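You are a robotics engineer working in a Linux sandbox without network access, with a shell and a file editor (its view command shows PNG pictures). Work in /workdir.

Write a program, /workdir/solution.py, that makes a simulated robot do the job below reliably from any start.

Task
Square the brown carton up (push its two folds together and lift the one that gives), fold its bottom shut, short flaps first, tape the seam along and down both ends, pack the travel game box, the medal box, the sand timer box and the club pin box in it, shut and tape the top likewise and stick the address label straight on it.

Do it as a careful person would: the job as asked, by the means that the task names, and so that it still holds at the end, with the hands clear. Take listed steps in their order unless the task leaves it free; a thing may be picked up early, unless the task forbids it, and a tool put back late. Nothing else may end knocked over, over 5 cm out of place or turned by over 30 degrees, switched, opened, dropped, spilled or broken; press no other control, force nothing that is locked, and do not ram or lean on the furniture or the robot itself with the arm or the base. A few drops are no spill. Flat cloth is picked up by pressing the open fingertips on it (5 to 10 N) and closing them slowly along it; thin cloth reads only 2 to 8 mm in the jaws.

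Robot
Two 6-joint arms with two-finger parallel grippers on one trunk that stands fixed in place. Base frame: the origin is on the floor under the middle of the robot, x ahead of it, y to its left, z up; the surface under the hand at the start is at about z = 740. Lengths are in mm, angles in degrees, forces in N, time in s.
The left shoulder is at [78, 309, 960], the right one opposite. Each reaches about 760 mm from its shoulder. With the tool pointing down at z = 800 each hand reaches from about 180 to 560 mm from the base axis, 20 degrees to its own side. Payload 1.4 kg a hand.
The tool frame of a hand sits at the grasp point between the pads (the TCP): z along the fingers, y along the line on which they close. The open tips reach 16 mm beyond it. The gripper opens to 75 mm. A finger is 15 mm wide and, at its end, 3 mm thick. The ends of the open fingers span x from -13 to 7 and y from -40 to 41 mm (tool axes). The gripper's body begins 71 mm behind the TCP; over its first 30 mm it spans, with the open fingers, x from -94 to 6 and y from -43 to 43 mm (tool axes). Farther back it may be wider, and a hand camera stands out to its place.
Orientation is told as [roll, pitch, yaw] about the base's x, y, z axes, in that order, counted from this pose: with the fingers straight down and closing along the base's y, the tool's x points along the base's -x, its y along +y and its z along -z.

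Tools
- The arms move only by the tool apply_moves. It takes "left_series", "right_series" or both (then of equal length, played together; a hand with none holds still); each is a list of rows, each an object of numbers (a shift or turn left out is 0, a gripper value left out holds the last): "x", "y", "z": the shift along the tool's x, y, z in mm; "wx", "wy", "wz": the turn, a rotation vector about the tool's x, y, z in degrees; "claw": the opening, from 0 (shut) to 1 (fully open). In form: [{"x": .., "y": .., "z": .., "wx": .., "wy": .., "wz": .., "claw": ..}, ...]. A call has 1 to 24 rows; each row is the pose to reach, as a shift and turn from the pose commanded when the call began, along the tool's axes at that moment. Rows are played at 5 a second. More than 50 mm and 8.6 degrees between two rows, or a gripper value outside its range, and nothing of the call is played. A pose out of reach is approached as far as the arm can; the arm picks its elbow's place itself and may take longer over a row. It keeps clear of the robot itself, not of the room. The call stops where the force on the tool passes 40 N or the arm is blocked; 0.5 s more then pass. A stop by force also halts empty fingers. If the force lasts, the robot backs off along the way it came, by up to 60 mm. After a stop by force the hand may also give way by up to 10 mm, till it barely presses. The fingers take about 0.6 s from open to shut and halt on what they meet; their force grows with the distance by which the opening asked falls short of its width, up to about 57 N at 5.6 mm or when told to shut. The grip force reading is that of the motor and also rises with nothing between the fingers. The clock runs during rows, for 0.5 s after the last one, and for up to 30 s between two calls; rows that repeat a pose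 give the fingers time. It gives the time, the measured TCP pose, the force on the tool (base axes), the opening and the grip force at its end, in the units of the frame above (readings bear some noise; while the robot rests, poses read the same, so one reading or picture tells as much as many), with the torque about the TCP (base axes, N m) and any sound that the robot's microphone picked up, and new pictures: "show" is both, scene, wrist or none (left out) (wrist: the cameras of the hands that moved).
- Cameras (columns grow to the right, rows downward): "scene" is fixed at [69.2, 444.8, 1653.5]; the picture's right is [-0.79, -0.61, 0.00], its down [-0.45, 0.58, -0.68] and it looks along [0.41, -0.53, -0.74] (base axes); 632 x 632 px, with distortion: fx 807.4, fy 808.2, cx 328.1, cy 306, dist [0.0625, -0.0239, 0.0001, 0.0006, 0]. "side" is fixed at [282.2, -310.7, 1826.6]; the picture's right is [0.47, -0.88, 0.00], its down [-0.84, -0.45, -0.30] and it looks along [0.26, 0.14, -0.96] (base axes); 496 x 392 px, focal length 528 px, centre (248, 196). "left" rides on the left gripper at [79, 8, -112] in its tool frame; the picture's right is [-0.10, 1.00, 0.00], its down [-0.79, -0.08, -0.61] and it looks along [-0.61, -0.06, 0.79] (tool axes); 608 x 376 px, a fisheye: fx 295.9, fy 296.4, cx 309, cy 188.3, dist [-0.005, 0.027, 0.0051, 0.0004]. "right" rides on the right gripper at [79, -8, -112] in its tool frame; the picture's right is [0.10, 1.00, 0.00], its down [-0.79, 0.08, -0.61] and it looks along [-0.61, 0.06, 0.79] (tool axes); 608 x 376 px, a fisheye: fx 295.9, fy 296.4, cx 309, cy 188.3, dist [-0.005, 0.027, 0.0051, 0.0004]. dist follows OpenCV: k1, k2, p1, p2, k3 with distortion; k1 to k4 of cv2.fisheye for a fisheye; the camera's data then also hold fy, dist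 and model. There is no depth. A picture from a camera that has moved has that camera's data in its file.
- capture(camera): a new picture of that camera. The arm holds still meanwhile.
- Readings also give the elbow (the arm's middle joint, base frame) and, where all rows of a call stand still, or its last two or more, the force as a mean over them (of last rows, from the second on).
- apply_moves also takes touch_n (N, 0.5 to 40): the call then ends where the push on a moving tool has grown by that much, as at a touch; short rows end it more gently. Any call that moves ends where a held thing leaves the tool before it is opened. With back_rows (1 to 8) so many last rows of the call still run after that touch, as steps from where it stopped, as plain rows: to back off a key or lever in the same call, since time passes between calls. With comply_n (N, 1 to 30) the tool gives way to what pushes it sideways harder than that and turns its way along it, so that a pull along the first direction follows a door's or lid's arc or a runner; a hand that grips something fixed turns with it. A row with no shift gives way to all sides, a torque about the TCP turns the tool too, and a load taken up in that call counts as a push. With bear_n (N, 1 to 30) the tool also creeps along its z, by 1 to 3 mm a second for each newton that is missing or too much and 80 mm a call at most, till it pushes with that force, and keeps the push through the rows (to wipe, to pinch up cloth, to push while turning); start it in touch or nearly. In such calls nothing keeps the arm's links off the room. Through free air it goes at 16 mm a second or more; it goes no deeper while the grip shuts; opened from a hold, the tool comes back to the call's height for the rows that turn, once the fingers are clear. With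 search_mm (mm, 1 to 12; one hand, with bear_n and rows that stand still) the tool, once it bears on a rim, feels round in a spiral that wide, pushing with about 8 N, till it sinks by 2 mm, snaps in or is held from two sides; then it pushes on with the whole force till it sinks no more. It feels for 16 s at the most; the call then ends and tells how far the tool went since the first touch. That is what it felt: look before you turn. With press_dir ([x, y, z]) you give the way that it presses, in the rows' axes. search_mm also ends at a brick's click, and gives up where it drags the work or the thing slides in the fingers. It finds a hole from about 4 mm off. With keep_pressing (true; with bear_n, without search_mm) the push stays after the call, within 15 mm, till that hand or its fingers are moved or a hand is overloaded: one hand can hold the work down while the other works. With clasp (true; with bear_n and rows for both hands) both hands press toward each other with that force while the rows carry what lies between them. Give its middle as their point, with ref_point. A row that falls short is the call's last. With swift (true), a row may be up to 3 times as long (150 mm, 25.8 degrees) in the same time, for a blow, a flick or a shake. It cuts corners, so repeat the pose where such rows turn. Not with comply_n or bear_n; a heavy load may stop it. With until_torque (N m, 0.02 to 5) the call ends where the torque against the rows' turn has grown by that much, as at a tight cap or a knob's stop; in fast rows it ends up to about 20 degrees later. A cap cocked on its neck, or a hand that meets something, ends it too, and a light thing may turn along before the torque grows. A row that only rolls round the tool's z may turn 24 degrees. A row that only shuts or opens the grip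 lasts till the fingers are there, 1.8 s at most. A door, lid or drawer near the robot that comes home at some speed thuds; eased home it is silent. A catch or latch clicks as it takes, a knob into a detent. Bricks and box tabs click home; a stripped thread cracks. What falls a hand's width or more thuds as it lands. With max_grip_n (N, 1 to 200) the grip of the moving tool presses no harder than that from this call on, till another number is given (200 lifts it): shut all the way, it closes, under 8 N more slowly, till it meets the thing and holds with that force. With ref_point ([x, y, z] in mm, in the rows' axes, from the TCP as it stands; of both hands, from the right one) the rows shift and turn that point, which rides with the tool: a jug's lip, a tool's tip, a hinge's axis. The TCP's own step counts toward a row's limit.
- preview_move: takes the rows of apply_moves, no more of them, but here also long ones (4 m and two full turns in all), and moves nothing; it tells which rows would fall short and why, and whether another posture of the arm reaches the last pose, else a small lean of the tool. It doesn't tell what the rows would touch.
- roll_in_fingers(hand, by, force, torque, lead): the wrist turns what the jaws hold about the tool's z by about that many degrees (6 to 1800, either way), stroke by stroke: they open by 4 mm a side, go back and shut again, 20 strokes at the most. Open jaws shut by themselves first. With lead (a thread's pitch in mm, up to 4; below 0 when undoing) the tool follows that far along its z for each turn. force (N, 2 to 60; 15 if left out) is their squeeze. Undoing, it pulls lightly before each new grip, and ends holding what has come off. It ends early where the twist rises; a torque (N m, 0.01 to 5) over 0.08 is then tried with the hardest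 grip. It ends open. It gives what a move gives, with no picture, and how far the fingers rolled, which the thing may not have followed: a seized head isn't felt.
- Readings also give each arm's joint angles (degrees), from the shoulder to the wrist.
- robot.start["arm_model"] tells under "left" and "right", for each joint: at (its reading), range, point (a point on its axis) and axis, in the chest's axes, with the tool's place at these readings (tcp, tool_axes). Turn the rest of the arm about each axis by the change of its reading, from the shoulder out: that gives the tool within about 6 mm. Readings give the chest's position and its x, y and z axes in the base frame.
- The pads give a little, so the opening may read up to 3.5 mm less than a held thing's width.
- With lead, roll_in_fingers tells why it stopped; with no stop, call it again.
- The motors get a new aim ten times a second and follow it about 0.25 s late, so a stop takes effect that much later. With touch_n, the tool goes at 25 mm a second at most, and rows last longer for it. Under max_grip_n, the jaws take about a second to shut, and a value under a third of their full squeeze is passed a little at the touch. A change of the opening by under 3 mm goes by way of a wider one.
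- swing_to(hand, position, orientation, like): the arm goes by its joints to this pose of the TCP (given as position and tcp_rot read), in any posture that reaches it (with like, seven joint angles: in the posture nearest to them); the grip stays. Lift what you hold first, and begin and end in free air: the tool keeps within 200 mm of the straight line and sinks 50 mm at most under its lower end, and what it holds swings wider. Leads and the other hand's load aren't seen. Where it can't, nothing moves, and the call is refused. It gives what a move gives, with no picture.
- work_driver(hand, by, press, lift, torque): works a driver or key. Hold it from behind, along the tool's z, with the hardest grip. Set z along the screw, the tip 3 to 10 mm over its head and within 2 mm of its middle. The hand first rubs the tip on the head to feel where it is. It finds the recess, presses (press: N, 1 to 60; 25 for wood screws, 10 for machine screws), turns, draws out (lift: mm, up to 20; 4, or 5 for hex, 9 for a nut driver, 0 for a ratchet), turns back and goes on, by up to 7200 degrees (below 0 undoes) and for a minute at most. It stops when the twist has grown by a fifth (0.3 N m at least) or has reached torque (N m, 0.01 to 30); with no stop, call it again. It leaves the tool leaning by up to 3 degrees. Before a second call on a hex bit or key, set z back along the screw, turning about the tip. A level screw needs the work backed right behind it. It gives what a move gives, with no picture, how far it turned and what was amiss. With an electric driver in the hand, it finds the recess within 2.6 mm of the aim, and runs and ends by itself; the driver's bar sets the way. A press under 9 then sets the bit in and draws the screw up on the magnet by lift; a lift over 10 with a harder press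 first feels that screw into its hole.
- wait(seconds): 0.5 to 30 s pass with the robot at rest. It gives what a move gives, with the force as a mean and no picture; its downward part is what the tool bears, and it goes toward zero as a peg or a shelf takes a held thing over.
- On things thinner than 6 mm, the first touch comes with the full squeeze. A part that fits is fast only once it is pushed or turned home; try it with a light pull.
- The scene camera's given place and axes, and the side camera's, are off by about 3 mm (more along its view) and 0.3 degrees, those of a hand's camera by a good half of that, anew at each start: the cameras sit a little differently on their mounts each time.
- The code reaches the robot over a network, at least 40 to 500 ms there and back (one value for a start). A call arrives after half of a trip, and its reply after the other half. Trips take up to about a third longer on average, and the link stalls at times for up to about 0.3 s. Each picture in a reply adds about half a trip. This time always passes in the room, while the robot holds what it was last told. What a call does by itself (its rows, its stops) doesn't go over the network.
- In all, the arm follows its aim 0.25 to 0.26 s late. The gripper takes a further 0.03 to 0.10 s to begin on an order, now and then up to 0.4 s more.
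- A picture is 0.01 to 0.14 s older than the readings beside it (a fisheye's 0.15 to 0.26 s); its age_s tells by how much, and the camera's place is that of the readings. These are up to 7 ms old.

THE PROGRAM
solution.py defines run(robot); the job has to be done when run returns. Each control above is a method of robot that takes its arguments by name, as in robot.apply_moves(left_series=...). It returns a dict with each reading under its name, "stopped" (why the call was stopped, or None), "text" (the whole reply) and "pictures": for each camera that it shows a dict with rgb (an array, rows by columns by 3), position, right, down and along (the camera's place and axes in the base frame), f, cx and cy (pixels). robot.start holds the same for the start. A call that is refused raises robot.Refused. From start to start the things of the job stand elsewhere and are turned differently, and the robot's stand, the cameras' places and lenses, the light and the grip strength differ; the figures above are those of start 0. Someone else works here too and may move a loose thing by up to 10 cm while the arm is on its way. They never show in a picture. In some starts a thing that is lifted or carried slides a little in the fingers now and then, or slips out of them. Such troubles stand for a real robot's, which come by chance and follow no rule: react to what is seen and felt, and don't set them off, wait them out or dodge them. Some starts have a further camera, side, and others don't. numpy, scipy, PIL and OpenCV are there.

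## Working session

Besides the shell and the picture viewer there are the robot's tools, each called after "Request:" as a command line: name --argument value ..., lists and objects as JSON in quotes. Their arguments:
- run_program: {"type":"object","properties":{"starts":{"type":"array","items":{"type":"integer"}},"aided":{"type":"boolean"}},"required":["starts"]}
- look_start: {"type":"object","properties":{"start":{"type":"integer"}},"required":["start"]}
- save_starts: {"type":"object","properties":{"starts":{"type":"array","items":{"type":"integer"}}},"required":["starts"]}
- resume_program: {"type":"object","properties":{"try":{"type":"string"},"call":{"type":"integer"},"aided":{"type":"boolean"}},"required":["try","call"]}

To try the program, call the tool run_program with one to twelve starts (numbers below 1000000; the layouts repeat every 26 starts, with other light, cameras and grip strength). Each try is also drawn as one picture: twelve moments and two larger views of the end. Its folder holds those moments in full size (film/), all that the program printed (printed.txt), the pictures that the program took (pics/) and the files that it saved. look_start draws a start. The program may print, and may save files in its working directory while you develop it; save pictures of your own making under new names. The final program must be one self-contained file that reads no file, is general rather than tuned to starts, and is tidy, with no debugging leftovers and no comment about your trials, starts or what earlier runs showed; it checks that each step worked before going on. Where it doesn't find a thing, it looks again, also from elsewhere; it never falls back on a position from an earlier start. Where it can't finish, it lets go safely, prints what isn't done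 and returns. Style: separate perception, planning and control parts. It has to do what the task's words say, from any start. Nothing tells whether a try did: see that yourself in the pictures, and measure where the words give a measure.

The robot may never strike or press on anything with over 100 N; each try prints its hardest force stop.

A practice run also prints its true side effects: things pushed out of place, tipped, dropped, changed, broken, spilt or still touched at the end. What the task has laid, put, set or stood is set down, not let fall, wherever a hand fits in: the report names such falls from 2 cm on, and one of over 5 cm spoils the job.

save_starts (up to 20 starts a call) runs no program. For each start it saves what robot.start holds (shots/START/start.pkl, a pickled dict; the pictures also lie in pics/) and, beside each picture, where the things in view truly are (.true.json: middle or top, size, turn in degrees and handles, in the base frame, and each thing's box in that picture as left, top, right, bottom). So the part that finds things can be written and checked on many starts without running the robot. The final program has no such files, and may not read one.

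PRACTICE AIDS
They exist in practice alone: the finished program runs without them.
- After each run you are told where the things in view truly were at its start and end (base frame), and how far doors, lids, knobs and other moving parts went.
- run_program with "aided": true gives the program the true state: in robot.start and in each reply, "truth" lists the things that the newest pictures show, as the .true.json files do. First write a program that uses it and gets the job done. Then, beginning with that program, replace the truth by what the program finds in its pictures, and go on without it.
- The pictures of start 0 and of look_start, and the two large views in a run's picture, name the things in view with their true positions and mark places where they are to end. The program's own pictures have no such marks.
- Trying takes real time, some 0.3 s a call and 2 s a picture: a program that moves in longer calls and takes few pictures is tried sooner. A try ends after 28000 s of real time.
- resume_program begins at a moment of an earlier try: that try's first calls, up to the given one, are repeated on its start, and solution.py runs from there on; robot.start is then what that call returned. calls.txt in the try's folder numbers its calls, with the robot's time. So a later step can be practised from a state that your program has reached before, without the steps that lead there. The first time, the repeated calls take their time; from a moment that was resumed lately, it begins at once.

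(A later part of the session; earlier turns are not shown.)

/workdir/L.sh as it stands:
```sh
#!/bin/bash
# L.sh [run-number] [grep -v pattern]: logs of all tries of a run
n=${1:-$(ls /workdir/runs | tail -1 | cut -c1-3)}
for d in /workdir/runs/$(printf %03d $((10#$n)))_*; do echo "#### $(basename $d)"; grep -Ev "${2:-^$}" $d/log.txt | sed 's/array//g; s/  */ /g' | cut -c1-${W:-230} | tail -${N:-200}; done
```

```bash
cd /workdir; W=250 ./L.sh 50 'truth \[|learnt.*zzz' | cut -c1-250 | head -330
```

```text
#### 050_start27
[0] == 0 find the things t=0
[25] carton (([ 364.5, -264.3, 746.1]), -88.8)
[25] tape gun (([ 523.3, -594.2, 769. ]), 16.1)
[25] address label (([610.8, 98.7, 814.2]), 1.2)
[25] travel game box (([503.6, 97.6, 757. ]), 8.3)
[25] medal box (([473.6, 213.4, 753. ]), 75.6)
[25] sand timer box (([295.8, 220.3, 757. ]), 98.8)
[25] club pin box (([326. , 80.7, 752. ]), 5.0)
[25] edge 250.0 walls [810, 755, 750, 750, 745, 730, 730, 725, 720, 720, 720, 845] [ 0.3 0.4 -2.5 -0. 0.1 0. -0.5 -0.4 0.1 -1.3 -0.6 2.9] [-0.1 1.2 0.8 -0.2 0. 0. 0.1 0.1 -0.1 -1.2 0.8 0.8]
[25] done, cpu 15 wall 127 {'apply_moves': [13, 64.1], 'capture': [12, 27.3]}
[25] == 1 square the carton up t=45
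[25] clasp left 45.0 -30.0 0.0 ('left', 16, 19, 13)
[25] clasp right 45.0 50.0 0.0 ('right', 19, 7, 13)
[25] place [ 410. -170. 865.5] -57 flat [ 366.3 -262.7 746.1] -89
[30] locate 1.3 [ 364.2 -267.1 746.1] -88.7 support 0.93/256 tint 1.00 {}
[30] learnt [ 363.7 -267.8 746.1] -88.9 0.95 []
[32] rise [np.float64(-1.4), np.float64(-2.3)]
[35] square 2.0 1.0 (([ 1.6, 1.6, -2. ]), ([ 0.5, -11.8, -3.2])) (([ 3.4, -13.8, -1.6]), ([-0.5, 9.7, -0.1]))
[36] square 8.0 1.0 (([ 1.7, 3.3, -2.7]), ([ 0.5, -15.2, -2.7])) (([ 3.9, -14.1, -0.4]), ([-0.6, 13.7, -0.6]))
[37] square 20.0 1.0 (([ 1.4, 2.1, -1.8]), ([ 0.5, -14.5, -3.1])) (([ 3.9, -9.3, 1.9]), ([-0.2, 13.3, -0.5]))
[38] square 30.0 1.0 (([ 1.3, 1.8, -1.9]), ([ 0.6, -12.6, -3.2])) (([ 4.8, -1.5, 3.7]), ([ 0.2, 12.7, -1.6]))
[39] square 40.0 1.0 (([ 1.8, 1.3, -0.9]), ([ 0.6, -10.5, -3.1])) (([1.6, 7.3, 2.5]), ([ 0.1, 12.3, -2.1]))
[40] square 50.0 1.0 (([ 1.7, 0.1, -0.5]), ([ 0.2, -7.7, -2. ])) (([-1.8, 18.9, -1.4]), ([ 0.1, 12.5, -1.7]))
[41] square 50.0 1.15 (([ 1.5, 0.7, -0.7]), ([ 0.3, -9.3, -2.9])) (([-2.1, 18. , -1.3]), ([ 0. , 13.6, -2.5]))
[42] square 50.0 1.3 (([ 1.2, 0.9, -0.9]), ([ 0.3, -10.5, -2.9])) (([-2.1, 17.4, -2. ]), ([-0. , 14.7, -3.5]))
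[43] square 50.0 1.45 (([ 1.4, 1. , -1. ]), ([ 0.5, -12.5, -4.5])) (([-1.9, 17. , -2.3]), ([ 0.1, 15.8, -4.6]))
[43] TROUBLE square:2212 the carton does not open
[52] locate 1.3 [ 364.6 -263.4 746.1] -89.4 support 0.95/465 tint 1.00 {'skew': 2}
[52] locate 1.3 [ 363.8 -263.6 756.5] -89.6 support 0.72/398 tint 1.00 {'skew': 0}
[52] learnt [ 364.4 -264.1 746.1] -89.4 0.95 [2]
[52] clasp left 45.0 -30.0 0.0 ('left', 16, 20, 13)
[52] clasp right 45.0 50.0 0.0 ('right', 19, 7, 13)
[52] place [ 410. -170. 865.5] -57 flat [ 364.4 -264.1 746.1] -89
[57] locate 1.3 [ 364.3 -263.1 746.1] -88.7 support 0.93/256 tint 1.00 {}
[57] learnt [ 363.8 -263.2 746.1] -88.8 0.93 []
[61] rise [np.float64(-0.9), np.float64(-0.3)]
[64] square 2.0 1.0 (([ 2.5, 3.6, -1.6]), ([ 0.5, -11.1, -2.5])) (([ 2.9, -12. , -0.4]), ([-0.2, 10. , 0.1]))
[65] square 8.0 1.0 (([ 3. , 4.4, -2.2]), ([ 0.7, -15.2, -2.9])) (([ 2.4, -12.5, 0.2]), ([-0.5, 13.9, -0.1]))
[66] square 20.0 1.0 (([ 2.5, 4.5, -2.4]), ([ 0.6, -14.1, -2.8])) (([ 3.3, -7.7, 1.7]), ([-0.1, 13.6, -0.6]))
[67] square 30.0 1.0 (([ 2.8, 3.9, -2. ]), ([ 0.6, -12. , -2.8])) (([ 2.6, -0.2, 3.8]), ([ 0.2, 12.9, -1.3]))
[68] square 40.0 1.0 (([ 2.6, 3.3, -1.6]), ([ 0.5, -9.8, -2.5])) (([-1.5, 8.9, 1.4]), ([ 0. , 12.5, -2.6]))
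[69] square 50.0 1.0 (([ 2.4, 2.5, -0.7]), ([ 0. , -6.5, -0.7])) (([-6.9, 20. , -2.4]), ([-0.3, 12.6, -3. ]))
[70] square 50.0 1.15 (([ 2.7, 2.3, -0.7]), ([ 0.1, -8.2, -1.5])) (([-5.8, 19. , -3.4]), ([-0.1, 13.5, -4.6]))
[71] square 50.0 1.3 (([ 2.7, 2.7, -1. ]), ([ 0.2, -9.5, -1.7])) (([-5.7, 18. , -3.5]), ([-0.1, 14.6, -5.4]))
[72] square 50.0 1.45 (([ 2.4, 2.8, -1.2]), ([ 0.3, -11.5, -3.2])) (([-5.4, 17.9, -3.9]), ([-0.1, 15.7, -6.4]))
[72] TROUBLE square:2212 the carton does not open
[81] locate 1.3 [ 367.5 -261.3 746.1] -88.6 support 0.96/461 tint 1.00 {'skew': 2}
[81] locate 1.3 [ 362.5 -259. 756.5] -89.3 support 0.68/471 tint 0.99 {'skew': 3}
[81] learnt [ 367.5 -261.8 746.1] -88.6 0.96 [2]
[81] clasp left 45.0 -30.0 0.0 ('left', 16, 20, 13)
[81] clasp right 45.0 50.0 0.0 ('right', 19, 7, 14)
[81] place [ 410. -170. 865.5] -57 flat [ 367.5 -261.8 746.1] -89
[86] locate 1.3 [ 367.1 -260.4 746.1] -88.0 support 0.94/252 tint 1.00 {}
[86] learnt [ 366.3 -260.5 746.1] -88.0 0.92 []
[89] rise [np.float64(-0.2), np.float64(-0.6)]
[92] square 2.0 1.0 (([ 1. , 2.2, -1.6]), ([ 0.6, -11.5, -2.5])) (([ 2.7, -13.2, -2.6]), ([-0.5, 9.8, 0.4]))
[93] square 8.0 1.0 (([ 0.7, 3.7, -2.8]), ([ 0.8, -15.5, -2.8])) (([ 2.2, -13.7, -1.8]), ([-0.7, 13.7, -0.4]))
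[94] square 20.0 1.0 (([ 1.2, 3.3, -2.4]), ([ 0.8, -14.3, -2.8])) (([ 3. , -8.9, -0.1]), ([-0.4, 13.4, -0. ]))
[95] square 30.0 1.0 (([ 1.1, 2.8, -1.5]), ([ 0.7, -12.1, -2.6])) (([ 2.4, -1.4, 1.3]), ([-0. , 12.7, -1.9]))
[96] square 40.0 1.0 (([ 1. , 1.8, -1.2]), ([ 0.7, -10.4, -3.1])) (([-0.3, 7.6, 0.7]), ([-0. , 12.3, -2.2]))
[97] square 50.0 1.0 (([ 0.8, 1.1, -0.6]), ([ 0.5, -8. , -2.2])) (([-2.7, 18.6, -3.7]), ([ 0. , 12.5, -3. ]))
[98] square 50.0 1.15 (([ 0.8, 2. , -1.5]), ([ 0.7, -9.7, -3.3])) (([-1.8, 18.1, -4.5]), ([ 0.2, 13.5, -4.3]))
[99] square 50.0 1.3 (([ 0.8, 2.4, -1.7]), ([ 0.7, -10.8, -3.3])) (([-1.7, 17.8, -4.2]), ([ 0.1, 14.8, -4.4]))
[100] square 50.0 1.45 (([ 0.3, 2.2, -1.6]), ([ 0.6, -12.2, -3.8])) (([-2.4, 17.1, -4.1]), ([-0. , 15.9, -5.2]))
[100] TROUBLE square:2212 the carton does not open
[109] locate 1.3 [ 369.8 -256.2 746.1] -88.5 support 0.94/463 tint 0.99 {'skew': 2}
[109] locate 1.3 [ 369. -255.6 756.5] -88.7 support 0.70/392 tint 1.00 {'skew': 0}
[109] learnt [ 369.7 -256.7 746.1] -88.5 0.94 [2]
[109] clasp left 45.0 -30.0 0.0 ('left', 16, 19, 13)
[109] clasp right 45.0 50.0 0.0 ('right', 19, 7, 13)
[109] place [ 410. -170. 865.5] -57 flat [ 369.7 -256.7 746.1] -89
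[114] locate 1.3 [ 369. -255.5 746.1] -87.9 support 0.96/253 tint 1.00 {}
[114] learnt [ 368.6 -255.5 746.1] -87.9 0.95 []
[117] rise [np.float64(-0.9), np.float64(-0.2)]
[120] square 2.0 1.0 (([ 0.2, 2.7, -1.1]), ([ 0.6, -11.6, -3.3])) (([ 4.8, -12.7, -1.5]), ([-0.4, 9.8, 0.3]))
[121] square 8.0 1.0 (([-0.4, 4.4, -3. ]), ([ 0.8, -15.4, -3. ])) (([ 4.7, -12.9, 0.2]), ([-0.7, 13.8, -0.4]))
[122] square 20.0 1.0 (([-0.4, 4.1, -2.1]), ([ 0.7, -14.2, -2.8])) (([ 4.5, -8. , 2.6]), ([-0.3, 13.5, -0.4]))
[123] square 30.0 1.0 (([-0.7, 3.3, -2.1]), ([ 0.8, -12.6, -3.4])) (([ 4.1, -0.8, 3.6]), ([-0.1, 12.8, -1.2]))
[124] square 40.0 1.0 (([-0.6, 2.6, -1.6]), ([ 0.6, -10.4, -3.2])) (([1.5, 9. , 2.4]), ([ 0. , 12.5, -2.1]))
[125] square 50.0 1.0 (([-0.4, 2. , -1. ]), ([ 0.5, -8.5, -3.8])) (([-2.4, 19.7, -1.8]), ([-0.2, 12.7, -3.5]))
[126] square 50.0 1.15 (([-0.7, 2.4, -1.6]), ([ 0.4, -9.5, -3.8])) (([-0.8, 19. , -2.1]), ([-0.1, 13.8, -3.9]))
[127] square 50.0 1.3 (([-0.1, 2.9, -1.6]), ([ 0.4, -10.3, -3.3])) (([-0.5, 18.6, -2. ]), ([-0. , 15. , -4.5]))
[128] square 50.0 1.45 (([-0.5, 2.6, -1.7]), ([ 0.5, -12. , -3.9])) (([-0.5, 18.6, -1.9]), ([-0. , 16.2, -5.2]))
[128] FAILED attempt:2484 > square:2212 Trouble('the carton does not open')
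#### 050_start30
[0] == 0 find the things t=0
[25] carton (([ 501.4, -218.2, 746.1]), -9.4)
[25] tape gun (([ 609.2, -593. , 769. ]), 9.6)
[25] address label (([593.6, 46.6, 814.3]), 3.3)
[25] travel game box (([506.2, 103.6, 757. ]), 99.1)
[25] medal box (([412.5, 7. , 753. ]), 86.2)
[25] sand timer box (([381.2, 97.5, 757. ]), 89.7)
[25] club pin box (([334.5, -13.7, 752. ]), 163.8)
[25] edge 255.0 walls [860, 800, 800, 800, 775, 740, 740, 740, 725, 725, 725, 755] [ 1.1 0.3 -1.1 -0.2 0.1 0. -1. -0.3 -0.1 -1. -1.9 -0.9] [-0.1 0.5 2.8 -0.1 -0. -0. -0.1 -0.4 0.6 -2.5 -1. -0.1]
[25] done, cpu 16 wall 129 {'apply_moves': [13, 65.6], 'capture': [12, 28.4]}
[25] == 1 square the carton up t=46
[25] clasp left 45.0 -30.0 0.0 ('left', 16, 21, 13)
[25] clasp right 45.0 50.0 0.0 ('right', 19, 7, 13)
[25] clasp left 45.0 -30.0 0.0 ('left', 16, 18, 13)
[25] clasp right 45.0 50.0 0.0 ('right', 19, 7, 13)
[25] clasp left 45.0 -30.0 0.0 ('left', 16, 20, 13)
[25] clasp right 45.0 50.0 0.0 ('right', 19, 7, 13)
[25] clasp left 45.0 -30.0 0.0 ('left', 16, 24, 13)
[25] clasp right 60.0 50.0 0.0 ('right', 20, 12, 10)
[25] clasp left 45.0 -30.0 0.0 ('left', 16, 23, 13)
[25] clasp right 45.0 50.0 0.0 ('right', 19, 7, 13)
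[25] clasp left 45.0 -30.0 0.0 ('left', 16, 17, 13)
[25] clasp right 45.0 50.0 0.0 ('right', 19, 7, 14)
[25] place [ 410. -170. 865.5] -57 flat [ 481.8 -196.6 746.1] -60
[28] locate 1.3 [410.1 -8.2 753. ] 86.1 support 0.27/85 tint 0.00 {}
[28] locate 1.0 [472. -15.2 753. ] 92.4 support 0.71/79 tint 0.94 {}
[28] learnt [471.9 -14.8 753. ] 92.9 0.71 []
[28] TROUBLE square:2183 > lay_out:2161 > clear:2139 > shift:2125 > pick:2066 > approach:2062 the medal box has moved
[37] locate 1.3 [ 502. -216.5 746.1] -9.2 support 0.96/473 tint 1.00 {'skew': 2}
[37] learnt [ 502.2 -216.5 746.1] -9.3 0.97 [2]
[43] locate 1.3 [473.1 -18.7 753. ] 87.7 support 0.88/121 tint 0.81 {}
[43] learnt [473.8 -18.4 753. ] 87.9 0.84 []
[43] clasp left 45.0 -30.0 0.0 ('left', 16, 21, 13)
[43] clasp right 45.0 50.0 0.0 ('right', 19, 7, 13)
[43] clasp left 45.0 -30.0 0.0 ('left', 16, 18, 13)
[43] clasp right 45.0 50.0 0.0 ('right', 19, 7, 13)
[43] clasp left 45.0 -30.0 0.0 ('left', 16, 20, 13)
[43] clasp right 45.0 50.0 0.0 ('right', 19, 7, 14)
[43] clasp left 45.0 -30.0 0.0 ('left', 16, 24, 13)
[43] clasp right 60.0 50.0 0.0 ('right', 20, 12, 10)
[43] clasp left 45.0 -30.0 0.0 ('left', 16, 23, 13)
[43] clasp right 45.0 50.0 0.0 ('right', 19, 7, 13)
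[43] clasp left 45.0 -30.0 0.0 ('left', 16, 17, 13)
[43] clasp right 45.0 50.0 0.0 ('right', 19, 7, 14)
[43] place [ 410. -170. 865.5] -57 flat [ 482.2 -196.5 746.1] -60
[46] locate 1.3 [474. -19.6 753. ] 87.5 support 0.98/88 tint 0.90 {}
[46] learnt [474.9 -19.1 753. ] 87.9 0.91 []
[51] pick miss [-0.9 0.7 -2.3]
[52] width 49.6 50.0
[55] held as meant: 0.96
[59] put miss [ 5.5 -1.7 1.8]
[64] locate 1.3 [327.6 200.1 753. ] 59.9 support 1.00/66 tint 0.88 {}
[64] learnt [327.8 200.6 753. ] 60.0 0.99 []
[67] locate 1.3 [380.2 100. 757. ] 89.5 support 0.98/99 tint 0.98 {}
[67] learnt [380.6 100.1 757. ] 89.5 0.98 []
[69] pick miss [0.3 1.4 0. ]
[70] width 32.9 34.0
[73] held as meant: 0.98
[75] put miss [ 5.9 -2. 2.2]
[80] locate 1.3 [430.1 203.3 757. ] 59.8 support 0.96/102 tint 0.97 {}
[80] learnt [430.4 202.7 757. ] 59.9 0.97 []
[84] locate 1.3 [334. -11.3 752. ] 164.5 support 0.98/64 tint 0.88 {}
[84] learnt [333.7 -11.4 752. ] 164.4 1.00 []
[86] pick miss [ 1.1 0.4 -1.1]
[87] width 38.8 40.0
[90] held as meant: 1.00
[93] put miss [-0.1 0.4 2.8]
[98] locate 1.3 [360.5 274. 752. ] 150.1 support 1.00/60 tint 0.88 {}
[98] learnt [360.3 274.1 752. ] 150.1 1.00 []
[104] locate 1.3 [ 501.6 -216.1 746.1] -8.9 support 0.92/463 tint 1.00 {}
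[104] learnt [ 502. -216.3 746.1] -8.9 0.92 []
[115] locate 1.3 [ 492.2 -206.1 746.1] -49.4 support 0.93/407 tint 1.00 {}
[115] locate 1.3 [ 506. -202.4 746.1] -9.8 support 0.19/476 tint 1.00 {}
[115] learnt [ 492.5 -205.4 746.1] -49.4 0.94 []
[115] clasp left 45.0 -30.0 0.0 ('left', 16, 16, 13)
[115] clasp right 45.0 50.0 0.0 ('right', 19, 7, 13)
[115] clasp left 45.0 -30.0 0.0 ('left', 16, 21, 13)
[115] clasp right 45.0 50.0 0.0 ('right', 19, 7, 13)
[115] clasp left 45.0 -30.0 0.0 ('left', 16, 19, 13)
[115] clasp right 45.0 50.0 0.0 ('right', 19, 7, 13)
[115] place [ 410. -170. 865.5] -57 flat [ 492.5 -205.4 746.1] -70
[118] locate 1.3 [507.2 108.2 757. ] 99.4 support 1.00/118 tint 0.86 {}
[118] learnt [507.5 108.6 757. ] 99.4 1.00 []
[122] pick miss [-0.4 0.2 -1. ]
[123] width 51.7 52.0
[126] held as meant: 1.00
[129] put miss [ 7.5 -0.9 1.8]
[134] locate 1.3 [530.2 226.3 757. ] 90.0 support 0.98/118 tint 0.87 {}
[134] learnt [529.8 226.5 757. ] 89.9 0.98 []
[139] locate 1.3 [ 492.3 -205.8 746.1] -49.2 support 0.98/477 tint 1.00 {}
[139] learnt [ 494.1 -205.7 746.1] -49.2 0.97 []
[147] locate 1.3 [ 491.3 -204.7 746.1] -65.3 support 0.94/458 tint 1.00 {}
[147] locate 1.3 [ 491.4 -204.6 746.1] -65.1 support 0.94/456 tint 1.00 {}
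[147] learnt [ 491.5 -205. 746.1] -65.4 0.95 []
[147] clasp left 45.0 -30.0 0.0 ('left', 16, 18, 13)
[147] clasp right 45.0 50.0 0.0 ('right', 19, 7, 13)
[147] place [ 410. -170. 865.5] -57 flat [ 491.5 -205. 746.1] -65
[152] locate 1.3 [ 494.7 -204.6 746.1] -65.0 support 0.92/238 tint 1.00 {}
[152] learnt [ 494.6 -204.6 746.1] -65.1 0.92 []
[156] rise [np.float64(-2.4), np.float64(-1.9)]
[159] square 2.0 1.0 (([-2.7, 6.5, -1.2]), ([ 4. , -8.4, -0.4])) (([ 6.5, -11. , -0.9]), ([-4.4, 9.1, -0.3]))
[160] square 8.0 1.0 (([-2.7, 7.6, -1.7]), ([ 5.5, -11.5, 0.2])) (([ 6.5, -12.2, 0.9]), ([-6.9, 12.4, 0.1]))
[161] square 20.0 1.0 (([-3.3, 6.9, -1.6]), ([ 5.1, -10.9, -0.3])) (([ 5.6, -6.1, 5.3]), ([-6.3, 12.3, -0.4]))
[162] square 30.0 1.0 (([-2.5, 6.4, -0.8]), ([ 4.2, -8.8, -0.3])) (([4. , 1.1, 6.6]), ([-5.7, 11.4, -1.3]))
[163] square 40.0 1.0 (([-2.4, 6.4, -1. ]), ([ 3.4, -7. , -0.4])) (([ 0.2, 10.3, 5. ]), ([-5. , 10.9, -1.9]))
[164] square 50.0 1.0 (([-2.5, 5.4, -0.8]), ([ 2.5, -5.1, -0.3])) (([-6.8, 19.4, -0.3]), ([-4.5, 10.5, -2.9]))
[165] square 50.0 1.15 (([-2.6, 4.9, -0.6]), ([ 3. , -6.5, -0.9])) (([-5.8, 17.8, -1.1]), ([-5.4, 11.4, -3. ]))
[166] square 50.0 1.3 (([-2.7, 5.3, -0.9]), ([ 3.5, -7.6, -1. ])) (([-4.9, 16.5, -1.2]), ([-5.2, 12.4, -4.5]))
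[167] square 50.0 1.45 (([-2.6, 5.9, -1. ]), ([ 3.9, -8.3, -0.3])) (([ 7.9, -11.4, 0.3]), ([-4. , 9.5, -6.3]))
[168] square 60.0 1.0 (([-1.9, 4.4, 0.9]), ([ 0.8, -2. , 1.6])) (([ 3.2, -6.2, 1.7]), ([-2.4, 5. , -3.9]))
[169] square 72.0 1.0 (([-2.7, 2.5, 1.5]), ([ 0.6, -1.8, 0.1])) (([ 3.4, -6.7, 1.4]), ([-1.4, 3.5, -4.4]))
[170] square 86.0 1.0 (([-3.2, 1.8, 1.4]), ([-0.2, -0.5, 0.6])) (([ 2.5, -4.7, 1.1]), ([-1.2, 2.6, -3.6]))
[171] square 100 1.0 (([-1.5, -0.3, 2.6]), ([-1.2, 1.5, -1.5])) (([0.1, 2.5, 0.2]), ([-0.2, 0.7, -3.9]))
[173] over [-2.3 12.7 -6.5] [ 0.3 2.4 -4.4]
[174] [430. -85.5 800. ] -65.0 kbf0 ktf0 kw48 lbf0 ltf0 lw132 rbf0 rtf0 rw132
[183] locate 1.3 [ 455.5 -124.2 818.5] -65.5 support 0.91/405 tint 1.00 {'skew': 91}
[183] locate 1.3 [ 455. -125.2 818.5] -65.2 support 0.88/394 tint 1.00 {'skew': 91}
[183] learnt [ 455.7 -124.2 818.5] -65.5 0.90 [91]
[183] done, cpu 16 wall 729 {'apply_moves': [120, 444.7], 'capture': [61, 120.7], 'wait': [2, 112.0]}
[183] == 2 stand it bottom up t=313
[183] clasp left 45.0 -30.0 0.0 ('left', 17, 15, 13)
[183] clasp right 45.0 50.0 0.0 ('right', 19, 7, 13)
[189] locate 1.3 [ 454.5 -123.5 818.5] -65.5 support 0.88/380 tint 1.00 {'skew': 91}
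[189] learnt [ 454.4 -123.7 818.5] -65.5 0.89 []
[193] clasp [([-0.5, 0.6, -0.6, 0. , 0.7, 0.7, 0.9, 0.4, -0.4]), ([-0.8, -0.5, 0.5, 0. , 0.7, 0.7, -0.6, 0.5, -0.5])] (([ 1. , 5.8, -2.4]), ([ 5.8, -7.7, -2.1])) (([ 1.9, -2.9, -2.7]), ([-2.8, 5.2, -0.1]))
[194] [ 454.4 -123.7 818.5] [ 446. -124.5 818.5] -66.0 fbf0 kbf0 ktf0 kw90 lbf0 ltf0 lw90 rbf0 rtf0 rw90
[195] roll 1 (([-1.6, 6.5, -4.9]), ([ 4.1, -6.6, -0.5])) (([ 1.3, -4. , -1.1]), ([-3.9, 4.6, 0.5]))
[196] [ 454.4 -123.7 842.5] [ 447. -125. 831.5] -67.0 kbf0 ktf0 kw82 lbf0 ltf0 lw98 rbf0 rtf0 rw98
[197] roll 3 (([-11.2, 6. , -16.3]), ([ 4.3, -7.9, -2.5])) (([ 5. , -4.6, 0.4]), ([-2.1, 4.7, 0.6]))
[198] [ 447. -131.4 872.3] [ 440.5 -135.5 861.5] -70.0 kbf0 ktf0 kw71 lbf0 ltf0 lw109 rbf0 rtf0 rw109
[199] roll 5 (([-10.1, 3.6, -2.7]), ([ 1.3, -5.7, 0.1])) (([ 5.2, -4.3, 1.1]), ([-1.8, 4.9, 0.7]))
[200] [ 439.6 -139.1 894.7] [ 429. -144.5 877. ] -70.0 fbf0 kbf0 ktf0 kw73 lbf0 ltf0 lw107 rbf0 rtf0 rw107
[201] roll 7 (([-7.1, 3.7, 2.9]), ([ 0.7, -4.6, 1.3])) (([ 3.1, -4.9, -3.8]), ([-1.9, 4.9, 0.4]))
[202] [ 432.2 -146.8 908.2] [ 417. -154.5 891.5] -69.0 fbf0 kbf0 ktf0 kw75 lbf0 ltf0 lw105 rbf0 rtf0 rw105
[203] roll 9 (([-5.4, 6. , 0.7]), ([ 0.4, -3. , 2.2])) (([ 3.5, -7.7, -2.2]), ([-2.8, 3.7, 0.7]))
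[204] [ 424.8 -154.6 911.9] [ 402. -167.5 890.5] -71.0 fbf0 kbf0 ktf0 kw71 lbf0 ltf0 lw109 rbf0 rtf0 rw109
[205] roll 11 (([-6.5, 9.2, -2.6]), ([ 0.7, -2.3, 1.4])) (([ 5.2, -10.4, -3.9]), ([-1.6, 2.9, 0.2]))
[206] [ 417.4 -162.3 905.5] [ 385.5 -185.5 889. ] -73.0 kbf0 ktf0 kw65 lbf1 ltf0 lw115 rbf0 rtf0 rw115
[207] roll 13 (([-8.8, 11.1, -6.3]), ([ 0.7, -1.4, 0.9])) (([ 8.6, -14.1, -3.3]), ([-0.9, 1.6, -0.1]))
[208] [ 410. -170. 889.5] [ 370. -200.5 882. ] -77.0 kbf0 ktf0 kw60 lbf1 ltf0 lw120 rbf0 rtf0 rw120
[214] locate 1.3 [ 413.8 -154.5 865.5] -56.7 support 0.46/547 tint 0.96 {'skew': 91}
[214] locate 1.3 [ 436.2 -125.2 818.5] -67.0 support 0.33/404 tint 0.96 {'skew': 88}
[214] locate 1.3 [ 411.5 -140.7 815.6] -64.7 support 0.27/427 tint 0.99 {'skew': 106}
[214] locate 1.15 [ 414.7 -214.8 865.5] -60.4 support 0.47/557 tint 0.95 {'skew': 114}
[214] locate 1.15 [ 422.1 -225.1 865.5] -61.2 support 0.53/529 tint 0.94 {'skew': 114}
[214] locate 1.15 [ 427.7 -217. 865.5] -55.1 support 0.50/538 tint 0.95 {'skew': 105}
[214] locate 1.0 [ 336.9 -155. 865.5] -91.3 support 0.68/532 tint 0.98 {'skew': 84}
[214] locate 1.0 [ 396.3 -148.8 818.5] -94.9 support 0.36/490 tint 0.96 {'skew': 93}
[214] locate 1.0 [ 395.6 -150. 818.5] -94.5 support 0.34/489 tint 0.96 {'skew': 92}
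[214] learnt [ 337.2 -154.6 865.5] -91.4 0.68 [83]
[214] clasp left 0.0 -20.0 0.0 ('left', 6, 25, 12)
[214] clasp right 60.0 50.0 0.0 ('right', 12, 12, 13)
[219] locate 1.3 [ 337.5 -160.3 865.5] -91.5 support 0.96/403 tint 0.97 {'skew': 78}
[219] learnt [ 337.9 -159.7 865.5] -91.6 0.93 []
[222] clasp [([-0.3, 0. , -0.9, 0. , 1. , 0. , 0.9, 0. , -0.3]), ([-0.8, -0.6, 0.3, 0. , 0.5, 0.9, -0.6, 0.7, -0.4])] (([ 4.3, 7.2, -4.3]), ([ 0.2, -3.2, 0.2])) (([ 4.3, -8.8, -2.8]), ([-2.7, 1.6, 0.6]))
[223] [ 337.9 -159.7 865.5] [ 357.5 -161. 868. ] -75.0 fbf0 ftf1 kw108 lbf1 ltf0 lw72 rbf1 rtf0 rw72
[224] roll 1 (([ 3.3, 11.3, -8. ]), ([ 0.1, -1.5, 0.7])) (([ 7.8, -12.7, -2.4]), ([-2. , 0.5, 0.9]))
[225] [ 337.9 -159.7 868.5] [ 362. -164. 868.] -73.0 fbf0 ftf1 kw112 lbf1 ltf0 lw68 rbf1 rtf0 rw68
[226] roll 3 (([ 1.7, 12.4, -10.4]), ([ 0.9, -2.1, 0.3])) (([ 3.9, -14.4, -3.7]), ([-3. , -0.3, 0.2]))
[227] [ 349.9 -161.4 868.5] [ 376.5 -164. 869.5] -66.0 fbf0 ftf1 kw116 lbf1 ltf0 lw64 rbf1 rtf0 rw64
[228] roll 5 (([ -2. , 14.1, -12. ]), ([ 1.1, -2.1, -0.3])) (([ 1.9, -13.6, -3. ]), ([-4.4, 0.6, -0.2]))
[229] [ 361.9 -163.1 868.5] [ 391.5 -165. 870.5] -60.0 fbf0 ftf1 kw118 lbf1 ltf0 lw62 rbf1 rtf0 rw62
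[230] roll 7 (([ -4.6, 15.7, -11.3]), ([ 1.5, -2.3, -0.1])) (([ 2. , -13.6, -1.7]), ([-2.3, 1.1, 0.1]))
[231] [ 373.9 -164.8 868.5] [ 404. -164.5 869.5] -54.0 fbf0 ftf1 kbf0 kw119 lbf1 ltf0 lw61 rbf1 rtf0 rw61
[232] roll 9 (([-6.6, 15.3, -8.9]), ([ 2.9, -4.8, -1.4])) (([ 3.1, -12.5, -1.1]), ([-1.7, 2. , -0.2]))
[233] [ 386. -166.6 868.5] [ 416.5 -164. 869. ] -48.0 fbf0 ftf1 kbf0 kw119 lbf1 ltf0 lw61 rbf1 rtf0 rw61
[234] roll 11 (([-7.1, 15.8, -4. ]), ([ 2.4, -3. , -0.4])) (([ 3.5, -12.4, -1.4]), ([-1.2, 1.8, -0.2]))
[235] [ 398. -168.3 868.5] [ 427.5 -162. 867. ] -42.0 fbf0 ftf1 kbf0 kw120 lbf1 ltf0 lw60 rbf1 rtf0 rw60
[236] roll 13 (([-9.6, 16.8, -2.8]), ([ 2.6, -2.7, -0.7])) (([ 3.3, -11.3, -0.6]), ([-3.2, 1.5, 0.4]))
[237] [ 410. -170. 868.5] [ 439. -162.5 866. ] -36.0 fbf0 ftf1 kw121 lbf1 ltf0 lw59 rbf1 rtf0 rw59
[243] locate 1.3 [ 429.3 -181. 865.5] -51.5 support 0.51/618 tint 1.00 {'skew': 79}
[243] locate 1.3 [ 335.4 -144.2 865.5] -99.8 support 0.44/541 tint 0.93 {'skew': 79}
[243] locate 1.3 [ 429.3 -181. 865.5] -51.5 support 0.51/618 tint 1.00 {'skew': 79}
[243] locate 1.15 [ 449.2 -160.5 865.5] -38.1 support 0.89/592 tint 0.99 {'skew': 66}
[243] locate 1.15 [ 449.6 -160.5 865.5] -38.1 support 0.89/596 tint 0.99 {'skew': 65}
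[243] locate 1.15 [ 430.2 -179.5 865.5] -52.7 support 0.56/618 tint 1.00 {'skew': 80}
[243] learnt [ 449.4 -160.2 865.5] -38.2 0.88 [65]
[243] done, cpu 16 wall 932 {'apply_moves': [152, 583.3], 'capture': [89, 169.5], 'wait': [2, 112.0]}
[243] == 3 fold the short flaps of the bottom t=388
[243] clasp left 345.0 -20.0 0.0 ('left', 20, 26, 9)
[243] TROUBLE fold_short_flaps:2316 > fold:2264 > centre:2258 > carry:2227 > __init__:1370 > choose:1230 the right hand has no room or no reach
[252] locate 1.3 [ 447.8 -160.4 865.5] -37.2 support 0.97/671 tint 0.99 {'skew': 66, 'near': 0, 'right': 0, 'far': 0, 'left': 2}
[252] learnt [ 448.1 -160.1 865.5] -37.3 0.97 [66, -1, 0, 1, 2]
[252] clasp left 345.0 -20.0 0.0 ('left', 21, 26, 9)
[252] TROUBLE fold_short_flaps:2316 > fold:2264 > centre:2258 > carry:2227 > __init__:1370 > choose:1230 the right hand has no room or no reach
[261] locate 1.3 [ 447.7 -160.4 865.5] -37.3 support 0.97/674 tint 0.99 {'skew': 66, 'near': 0, 'right': 0, 'far': 0, 'left': 2}
[261] learnt [ 448. -160.3 865.5] -37.3 0.98 [66, -1, 0, 0, 2]
[261] clasp left 345.0 -20.0 0.0 ('left', 21, 26, 9)
[261] TROUBLE fold_short_flaps:2316 > fold:2264 > centre:2258 > carry:2227 > __init__:1370 > choose:1230 the right hand has no room or no reach
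[270] locate 1.3 [ 447.7 -160.5 865.5] -37.3 support 0.96/675 tint 0.97 {'skew': 66, 'near': 0, 'right': 0, 'far': 0, 'left': 2}
[270] learnt [ 448. -160.3 865.5] -37.4 0.96 [66, -1, 0, 0, 2]
[270] clasp left 345.0 -20.0 0.0 ('left', 21, 26, 9)
[270] FAILED attempt:2484 > fold_short_flaps:2316 > fold:2264 > centre:2258 > carry:2227 > __init__:1370 > choose:1230 Trouble('the right hand has no room or no reach')
#### 050_start32
[0] == 0 find the things t=0
[25] carton (([ 448.2, -248.2, 746.1]), -100.2)
[25] tape gun (([ 504.3, -553.9, 769. ]), 4.4)
[25] address label (([624. , 118. , 814.6]), 17.1)
[25] travel game box (([529.8, 19. , 757. ]), 86.0)
[25] medal box (([447.9, 54.3, 753. ]), 102.5)
[25] sand timer box (([370.7, 164.9, 757. ]), 75.4)
[25] club pin box (([534.9, 148.3, 752. ]), 99.7)
[25] edge 295.0 walls [845, 830, 830, 835, 785, 775, 775, 770, 765, 765, 770] [ 0.5 -1.1 3.8 -0. -0. -0. -1.9 1.8 -1. 2.8 -2.8 0.2] [ 0.4 0.7 -1.4 -0.1 0. -0. 0.5 -0.8 0.8 -2.2 -0.4 -3.7]
[25] done, cpu 14 wall 132 {'apply_moves': [13, 67.8], 'capture': [12, 31.8]}
[25] == 1 square the carton up t=53
[25] clasp left 60.0 -30.0 0.0 ('left', 12, 28, 13)
[25] clasp right 45.0 50.0 0.0 ('right', 19, 7, 14)
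[25] place [ 410. -170. 865.5] -57 flat [ 446.9 -250.3 746.1] -100
[28] locate 1.3 [530.5 16.9 757. ] 86.0 support 0.99/86 tint 0.60 {}
[28] learnt [530.7 17.5 757. ] 86.0 0.99 []
[33] pick miss [-0.5 -0.2 -0. ]
[34] width 51.9 52.0
[37] travel right miss [2.6 1.6 6.5] 1.0
[38] held as meant: 0.67
[38] held: turn 24 shift 12.0,24.0 support 0.67
[42] put miss [-1.5 -2.7 -7.1]
[47] locate 1.3 [361.2 303.3 757. ] 59.9 support 0.97/118 tint 0.44 {}
[47] learnt [360.9 301.8 757. ] 59.8 0.96 []
[52] locate 1.3 [447.1 55.7 753. ] 95.3 support 0.74/82 tint 0.85 {}
[52] learnt [447. 55.5 753. ] 95.1 0.76 []
[56] pick miss [ 1.1 0.7 -1.8]
[57] width 49.8 50.0
[60] held as meant: 0.60
[60] held: turn -4 shift -4.0,12.0 support 1.00
[65] put miss [ 3.5 -1.2 11.5]
[70] locate 1.3 [463.8 127.4 753. ] 90.3 support 0.84/88 tint 0.74 {}
[70] learnt [463.2 127.2 753. ] 90.2 0.80 []
[75] locate 1.3 [ 446.8 -249.7 746.1] -100.2 support 0.93/255 tint 1.00 {}
[75] learnt [ 448.8 -249.6 746.1] -100.2 0.87 []
[79] rise [np.float64(-5.5), np.float64(-2.1)]
[82] square 2.0 1.0 (([ 3.3, 6. , -1.6]), ([-2.2, -9.5, -1.1])) (([ -0.1, -14.5, -2.3]), ([1.7, 9.3, 0.4]))
[83] square 8.0 1.0 (([ 3.6, 7.5, -2. ]), ([ -2.7, -13.4, -1.1])) (([ 0.2, -14.6, 0. ]), ([ 2.6, 13.3, -0.8]))
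[84] square 20.0 1.0 (([ 3.6, 7.6, -2.1]), ([ -2.6, -12.1, -1.1])) (([ 2.7, -9.6, 2.5]), ([ 2.5, 13.1, -0.5]))
[85] square 30.0 1.0 (([ 3.2, 6.5, -1.4]), ([ -2.1, -10.4, -1.4])) (([ 2.4, -1.8, 5.4]), ([ 2.1, 12.3, -1. ]))
[86] square 40.0 1.0 (([ 2.9, 5.5, -0.8]), ([-1.5, -8.8, -1.9])) (([1.3, 7.8, 2.6]), ([ 2.3, 12. , -2.8]))
[87] square 50.0 1.0 (([ 2. , 3.1, -1.5]), ([-0.9, -7.4, -1.9])) (([ 3.3, 17.6, -1. ]), ([ 2.6, 11.7, -4.6]))
[88] square 50.0 1.15 (([ 2.9, 3.2, -0.8]), ([-1.8, -7.7, -1.4])) (([ 3.2, 16.4, -1.5]), ([ 2.9, 12.6, -5.6]))
[89] square 50.0 1.3 (([ 2.8, 2.5, -0.5]), ([-1.8, -9.5, -2. ])) (([ 3.9, 15. , -2.1]), ([ 3.4, 13.5, -7. ]))
[90] square 50.0 1.45 (([ 2.6, 4.9, -1.9]), ([ -1.9, -10.4, -1.6])) (([ -1.3, -12.3, -0.8]), ([ 2.4, 10.1, -7.8]))
[91] square 60.0 1.0 (([ 2.3, 2.3, -1.2]), ([-1. , -5.1, -0.9])) (([-1.4, -9.5, -0.9]), ([ 1.5, 4.8, -5.4]))
[92] square 72.0 1.0 (([2.8, 1. , 0.1]), ([-0.6, -3.9, -1.1])) (([-0.5, -5.6, 0.1]), ([ 1.6, 3.8, -5.3]))
[93] square 86.0 1.0 (([3.4, 1. , 0.2]), ([-0.2, -3.1, -1.9])) (([-1.2, -5.6, -1.8]), ([ 1.2, 2.5, -5.3]))
[94] square 100 1.0 (([ 0.5, -3.1, 0.5]), ([-0.1, 0. , -2.6])) (([ 1.4, 6.1, -3.1]), ([ 0.6, 1.3, -6. ]))
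[96] over [-0.8 9.9 -3.1] [ 0.4 2.2 -3.3]
```

```bash
cd /workdir; for d in runs/04[5-7]_*; do echo "## $d"; grep -E "rise|over|square [0-9]|push|FAILED" $d/log.txt | sed 's/array//g; s/  */ /g' | cut -c1-170 | head -9; done; for s in 32 38; do echo "### $s"; grep -vE "locate|clasp (left|right)" runs/050_start$s/log.txt | sed 's/array//g; s/  */ /g; s/ [fklr][bt]f-\?[01]\b//g' | cut -c1-150 | sed -n '/square 2.0/,$p' | awk -v s=$s 's==38 || NR>13' | head -48; done; cat exp/e5.py | head -40
```

```text
## runs/045_start26
[44] rise {'left': np.float64(-6.733526441056483), 'right': np.float64(-0.19848588016554913)}
[49] FAILED d: [both[hand] for both in series] for hand in HANDS}, step=8)
## runs/045_start27
[33] rise {'left': np.float64(-5.1480131570142476), 'right': np.float64(-2.611212732920876)}
[44] over [-0.6 2.9 -0.7] [ 0.2 1.5 -2. ]
## runs/045_start30
[114] FAILED proach(CARTON, {hand: plan.aim(hand, self.carton, skew).off(14 * outward[hand] + 40 * Z) for hand in HANDS},
## runs/045_start33
[47] FAILED e step()
## runs/046_start27
[56] FAILED Traceback (most recent call last):
## runs/047_start27
[35] rise [np.float64(-2.6), np.float64(-3.3)]
[45] over [-0.6 8.5 -7.4] [ 0.1 2.1 -3.8]
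[127] FAILED Traceback (most recent call last):
## runs/047_start32
[73] rise [np.float64(-5.5), np.float64(-3.3)]
[83] over [ 0.1 4.2 -7.2] [ 0.8 1.1 -4. ]
[100] FAILED tion.py", line 1815, in servo
## runs/047_start38
[73] rise [np.float64(1.1), np.float64(-0.8)]
[83] over [ -1.1 4.2 -13.1] [ 0.3 1.1 -5. ]
[246] FAILED + (angle - start) / 30)))
## runs/047_start46
[70] rise [np.float64(-4.1), np.float64(-3.0)]
[80] over [-4.4 -0.5 6.4] [-0.2 0.5 -1.1]
[96] FAILED File "solution.py", line 2369, in <lambda>
 ("stand it bottom up", lambda: self.turn(1)), *shut("bottom"), ("turn it over", lambda: self.turn(3)),
### 32
[96] over [-0.8 9.9 -3.1] [ 0.4 2.2 -3.3]
[97] [ 474. -114. 802.] -102.0 kw47 lw133 rw133
[106] truth [ 464.5 -161.5 818.5] -102.0 kw93 lw87 rw87
[106] learnt [ 464.5 -160.9 818.5] -101.3 0.89 [87]
[106] done, cpu 6 wall 546 {'apply_moves': [75, 319.7], 'capture': [29, 76.2], 'wait': [2, 113.1]}
[106] == 2 stand it bottom up t=250
[112] truth [ 464.5 -161.5 818.5] -102.0 kw93 lw87 rw87
[112] learnt [ 466.4 -157.8 818.5] -101.5 0.90 []
[118] clasp [([-0.5, 0.7, -0.4, -0. , 0.5, 0.9, 0.9, 0.4, -0.2]), ([-0.8, -0.5, 0.5, 0. , 0.7, 0.7, -0.6, 0.5, -0.5])] (([ 1.2, 4. , -1.2]), ([-2.3, -
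[119] [ 466.4 -157.8 818.5] [ 464. -160. 818.5] -103.0 kw90 lw90 rw90
[120] roll 1 (([ 1.9, 3.9, -5.1]), ([-2. , -5.1, 0.7])) (([ 1.3, -5. , -4.5]), ([0.9, 5.2, 1.1]))
[121] [ 466.4 -157.8 842.3] [ 459. -158. 832.5] -105.0 kw81 lw99 rw99
[122] roll 3 (([ -6.3, 7.1, -12.9]), ([-1. , -5.8, -0.9])) (([ 3.2, -7.9, -0.6]), ([1.4, 4.8, 1.3]))
[123] [ 457. -159.9 872.2] [ 449.5 -160.5 863. ] -102.0 kw74 lw106 rw106
[124] roll 5 (([-6.3, 5.9, -5.7]), ([-1.7, -4.6, 0.4])) (([ 1.9, -6.4, -0.6]), ([0.9, 5.4, 1. ]))
[125] [ 447.6 -161.9 894.6] [ 436.5 -164. 882. ] -96.0 kw75 lw105 rw105
[126] roll 7 (([-6.5, 4.9, -0.9]), ([-1.4, -4.3, 1.4])) (([-0.4, -6.1, -1.2]), ([0.2, 5.2, 0.8]))
[127] [ 438.2 -163.9 908.1] [ 425. -168. 895.5] -89.0 kw75 lw105 rw105
[128] roll 9 (([-5.4, 6.2, -2.9]), ([-0.7, -3.7, 1.6])) (([ 3.1, -7.7, -1.9]), ([-0.3, 4.7, 0.4]))
[129] [ 428.8 -165.9 911.9] [ 412.5 -174.5 891. ] -84.0 kw70 lw110 rw110
[130] roll 11 (([-5. , 6. , -0.9]), ([ 0.2, -3.5, 1.5])) (([ 0.6, -7.8, -6.3]), ([-2. , 4.1, 0.1]))
[131] [ 419.4 -168. 905.5] [ 403. -181. 886.5] -77.0 kw69 lw111 rw111
[132] roll 13 (([-6.8, 10. , -7.6]), ([ 0.7, -2. , 0.8])) (([ 2.2, -9.9, -8.8]), ([-1.9, 3.1, -0.7]))
[133] [ 410. -170. 889.5] [ 384. -196. 882.] -76.0 kw61 lbf4 lw119 rw119
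[139] truth [ 312. -242.5 818.5] -83.0 kw90 lw90 rtf2 rw90
[139] learnt [ 315.5 -239.2 818.5] -82.2 0.88 [88]
[139] TROUBLE <lambda>:2492 > turn:2250 > carry:2227 > __init__:1370 > choose:1230 the left hand has no room or no reach
[148] truth [[312.0, -242.0, 895.0]] None kw90 lw90 rtf2 rw90
[148] learnt [ 316.1 -243.4 818.5] -82.2 0.88 [92]
[148] TROUBLE <lambda>:2492 > turn:2250 > carry:2227 > __init__:1370 > choose:1230 the left hand has no room or no reach
[157] truth [[312.0, -242.0, 895.0]] None kw90 lw90 rtf2 rw90
[157] learnt [ 316.2 -243.1 818.5] -82.0 0.88 [92]
[157] TROUBLE <lambda>:2492 > turn:2250 > carry:2227 > __init__:1370 > choose:1230 the left hand has no room or no reach
[166] truth [[312.0, -242.0, 895.0]] None kw90 lw90 rtf2 rw90
[166] learnt [ 316.1 -243.1 818.5] -82.0 0.88 [92]
[166] FAILED attempt:2484 > <lambda>:2492 > turn:2250 > carry:2227 > __init__:1370 > choose:1230 Trouble('the left hand has no room or no reach')
### 38
[76] square 2.0 1.0 (([ 2.6, -0.2, -2.4]), ([ 3.6, -13. , -4.8])) (([ 2.3, -17.7, -8.7]), ([-3.1, 9. , 1.3]))
[77] square 8.0 1.0 (([ 2.6, 1.4, -3.5]), ([ 4.5, -16.4, -4.4])) (([ 3.7, -19.4, -8. ]), ([-3.6, 12.7, -0.3]))
[78] square 20.0 1.0 (([ 1.9, 0.8, -2.8]), ([ 4.2, -15.5, -4.7])) (([ 5.5, -16.4, -5.7]), ([-3. , 12.1, -1.1]))
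[79] square 30.0 1.0 (([ 2.2, 0.1, -2.3]), ([ 3.7, -13.5, -4.7])) (([ 5.5, -15.7, -3.8]), ([-2.6, 10.2, -2.3]))
[80] square 40.0 1.0 (([ 2.7, -0.2, -1.9]), ([ 3.2, -11.4, -4.7])) (([ 5.1, -14.9, -4.7]), ([-2.1, 8.2, -2.8]))
[81] square 50.0 1.0 (([ 2.5, -1.1, -1.6]), ([ 2.7, -9.5, -4.3])) (([ 4.4, -13.1, -3.6]), ([-1.6, 6.3, -2.9]))
[82] square 60.0 1.0 (([ 1.8, -1.2, -1.1]), ([ 1.9, -7.2, -3.1])) (([ 3.2, -12. , -3.2]), ([-1.6, 4.9, -2. ]))
[83] square 72.0 1.0 (([ 1.1, -1.9, -0.4]), ([ 1. , -4.8, -2.2])) (([ 1.7, -10.2, -2.7]), ([-0.9, 3.5, -3. ]))
[84] square 86.0 1.0 (([ 1.4, -1.8, 0.5]), ([ 0.7, -3.9, -2.9])) (([ 1.2, -10.4, -3.8]), ([-0.5, 2.1, -3.5]))
[85] square 100 1.0 (([-1. , -4.7, 1. ]), ([-0. , -2. , -4.9])) (([-0.7, 0.3, -4.7]), ([-0.4, 1.3, -2.4]))
[87] over [ -1.2 1. -12.5] [ 0.6 0.6 -4.4]
[88] [ 408.5 -158.5 796.5] -76.0 kw45 lw135 rw135
[97] truth [ 421. -207.5 818.5] -76.0 kw87 lw93 rw93
[97] learnt [ 424.4 -211.6 818.5] -75.8 0.93 [92]
[97] done, cpu 5 wall 473 {'apply_moves': [66, 261.2], 'capture': [29, 69.4], 'wait': [2, 109.4]}
[97] == 2 stand it bottom up t=213
[103] truth [ 421. -207.5 818.5] -76.0 kw87 lw93 rw93
[103] learnt [ 423.4 -211.1 818.5] -76.4 0.88 []
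[106] clasp [([-0.5, 0.6, -0.6, 0. , 0.7, 0.7, 0.9, 0.4, -0.4]), ([-0.8, -0.5, 0.5, 0. , 0.7, 0.7, -0.6, 0.5, -0.5])] (([ 0.2, 4.2, -1.3]), ([ 1.2, -5
[107] [ 423.4 -211.1 818.5] [ 420.5 -206.5 818.5] -76.0 kw89 lw91 rw91
[108] roll 1 (([-2.2, 5.3, -8.7]), ([ 2.3, -7.2, -0.4])) (([ 1.3, -5.2, -2.6]), ([-1.5, 5.6, 0.3]))
[109] [ 423.4 -211.1 842.4] [ 419.5 -207.5 834. ] -77.0 kw78 lw102 rw102
[110] roll 3 (([ -8.6, 5.2, -12.9]), ([ 2.5, -7.9, -2. ])) (([ 2. , -5.3, 2.2]), ([-2. , 5. , 1.4]))
[111] [ 421.2 -204.2 872.2] [ 417. -202.5 863.5] -78.0 kw72 lw108 rw108
[112] roll 5 (([-9.2, 4.2, -3.5]), ([ 0.3, -5.7, 0.2])) (([ 4.4, -4. , -0.6]), ([-1. , 5.8, 0.8]))
[113] [ 418.9 -197.4 894.7] [ 411. -198.5 883.5] -77.0 kw73 lw107 rw107
[114] roll 7 (([-4.5, 3.3, 5.4]), ([-0.2, -4.1, 2.1])) (([ 2.9, -5.2, -2.1]), ([-1.3, 5.4, 0.6]))
[115] [ 416.7 -190.5 908.2] [ 404.5 -192. 895.5] -74.0 kw75 lw105 rw105
[116] roll 9 (([-6.3, 6.2, -1.2]), ([ 0.3, -3.7, 1.9])) (([ 3.6, -7.3, -1.8]), ([-1.4, 4.7, 0.4]))
[117] [ 414.5 -183.7 911.9] [ 396.5 -193. 893.5] -75.0 kw68 lw112 rw112
[118] roll 11 (([-3.5, 9.9, -1. ]), ([ 0.7, -1.8, 2.3])) (([ 4.7, -10. , -4.7]), ([-1.3, 3.7, 0.2]))
[119] [ 412.2 -176.8 905.5] [ 387.5 -195. 887.5] -73.0 kw62 lbf2 lw118 rw118
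[120] roll 13 (([-7.6, 11. , -6.3]), ([ 0.9, -1.7, 0.3])) (([ 8.2, -15.5, -6. ]), ([-0.8, 1.7, -0.1]))
[121] [ 410. -170. 889.5] [ 376.5 -197.5 882.5] -75.0 kw58 lw122 rw122
[127] truth [ 356.5 -157.5 864.5] -86.0 kw91 lw89 rbf2 rw89
[127] learnt [ 364.2 -165.8 865.5] -87.0 0.75 [94]
[133] truth [ 358.5 -160. 864.5] -85.0 kw92 lw88 rw88
[133] learnt [ 362.3 -161.6 865.5] -84.6 0.81 []
[139] clasp [([-0.3, 0. , -0.9, 0. , 1. , 0. , 0.9, 0. , -0.3]), ([-0.8, -0.6, 0.3, 0. , 0.5, 0.9, -0.6, 0.7, -0.4])] (([-1.2, 4.8, -6. ]), ([ 1.1, -7
[140] [ 362.3 -161.6 865.5] [ 359.5 -160.5 864.5] -84.0 kw90 lw90 rw90
[141] roll 1 (([-1.3, 4.5, -3.9]), ([ 0.7, -6.3, 0.2])) (([ 0.6, -0.8, -0.8]), ([-1.5, 6.5, 0.4]))
[142] [ 362.3 -161.6 868.5] [ 359.5 -160. 864.5] -84.0 kw90 lw90 rw90
[143] roll 3 (([-2. , 4.4, -3.8]), ([ 1.5, -7.1, -0.3])) (([ 0.5, -2.5, -2.1]), ([-1.9, 5.4, 0.4]))
[144] [ 370.2 -163. 868.5] [ 359. -162. 864.5] -84.0 kw85 lw95 rw95
[145] roll 5 (([ -6.1, 9.2, -13.1]), ([ 0.2, -3.7, 0.3])) (([ 8.2, -9.1, -1. ]), ([0.6, 4.2, 0.4]))
[146] [ 378.2 -164.4 868.5] [ 339. -171. 871.] -97.0 kw67 lw113 rw113
[147] roll 7 (([ -5.1, 19.3, -24.8]), ([ 1.5, -3.1, -0.9])) (([ 9. , -17.8, -3.6]), ([-1. , 0.2, 0.4]))
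[148] [ 386.1 -165.8 868.5] [ 337.5 -184.5 872.5] -96.0 kw67 lw113 rw113
def run(robot):
    g = Rig(robot)
    cx, ya, yb = 385, -75, -295
    Z_ = lambda s,t: vec(0.1,-s*sin(t),-cos(t))
    L = lambda y,z,f=(0,0,0): tip([cx,y,z], Z_(1,33), x=[-1,0,0], point=vec(0,0,16), force=f)
    R = lambda y,z,t,f=(0,0,0): tip([cx,y,z], Z_(-1,t), x=[-1,0,0], point=vec(0,5,9), force=f)
    K=["right wall","left wall"]
    g.go(left=[L(-62,900),L(-62,770)], right=[R(-380,860,5),R(-456,800,5),R(-456,770,5)], claw={"left":0,"right":0})
    g.go(left=L(-64,741), right=R(-456,751,5), hold=2,step=10); g.tell()
    g.go(left=L(-72,741,(0,-2,-3)), right=R(-445,751,5,(0,3,0)), step=4); g.tell("in")
    def at(th,f,down=0):
        C=vec(0,yb-150*cos(th),743.5+150*sin(th)); d=unit(vec(0,ya,743.5)-C); a=math.degrees(math.asin(-d[2]))
        P=C-d*3.5*(th>10)+Z*2.5*(th<=10)
        return L(-72,741,-d*f*[1,1,0]-Z*3), R(P[1],P[2],min(5,12-a),d*f-Z*down)
    for ths,fs in (([2],[12]),([5],[12]),([5],[18]),([8],[22]),([12,20],[20,16]),([30,40,50],[12,9,7]),([60,70,80,90],[6,5,5,5])):
        w=[at(t,f,1.0*(t>25)) for t,f in zip(ths,fs)]
        g.go(left=[a for a,b in w],right=[b for a,b in w],step=8); g.tell(f"{ths[-1]} {fs[-1]}"); g.look("side",K)
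    g.go(left=L(-20,800))
    w=[at(t,4,3) for t in (100,110)]
    g.go(right=[b for a,b in w],step=8); g.tell(); g.look("side",K)
    g.go(right=R(-300,920,-10),step=8); g.look("side",K)
    g.wait(10); g.look("side",K)
```

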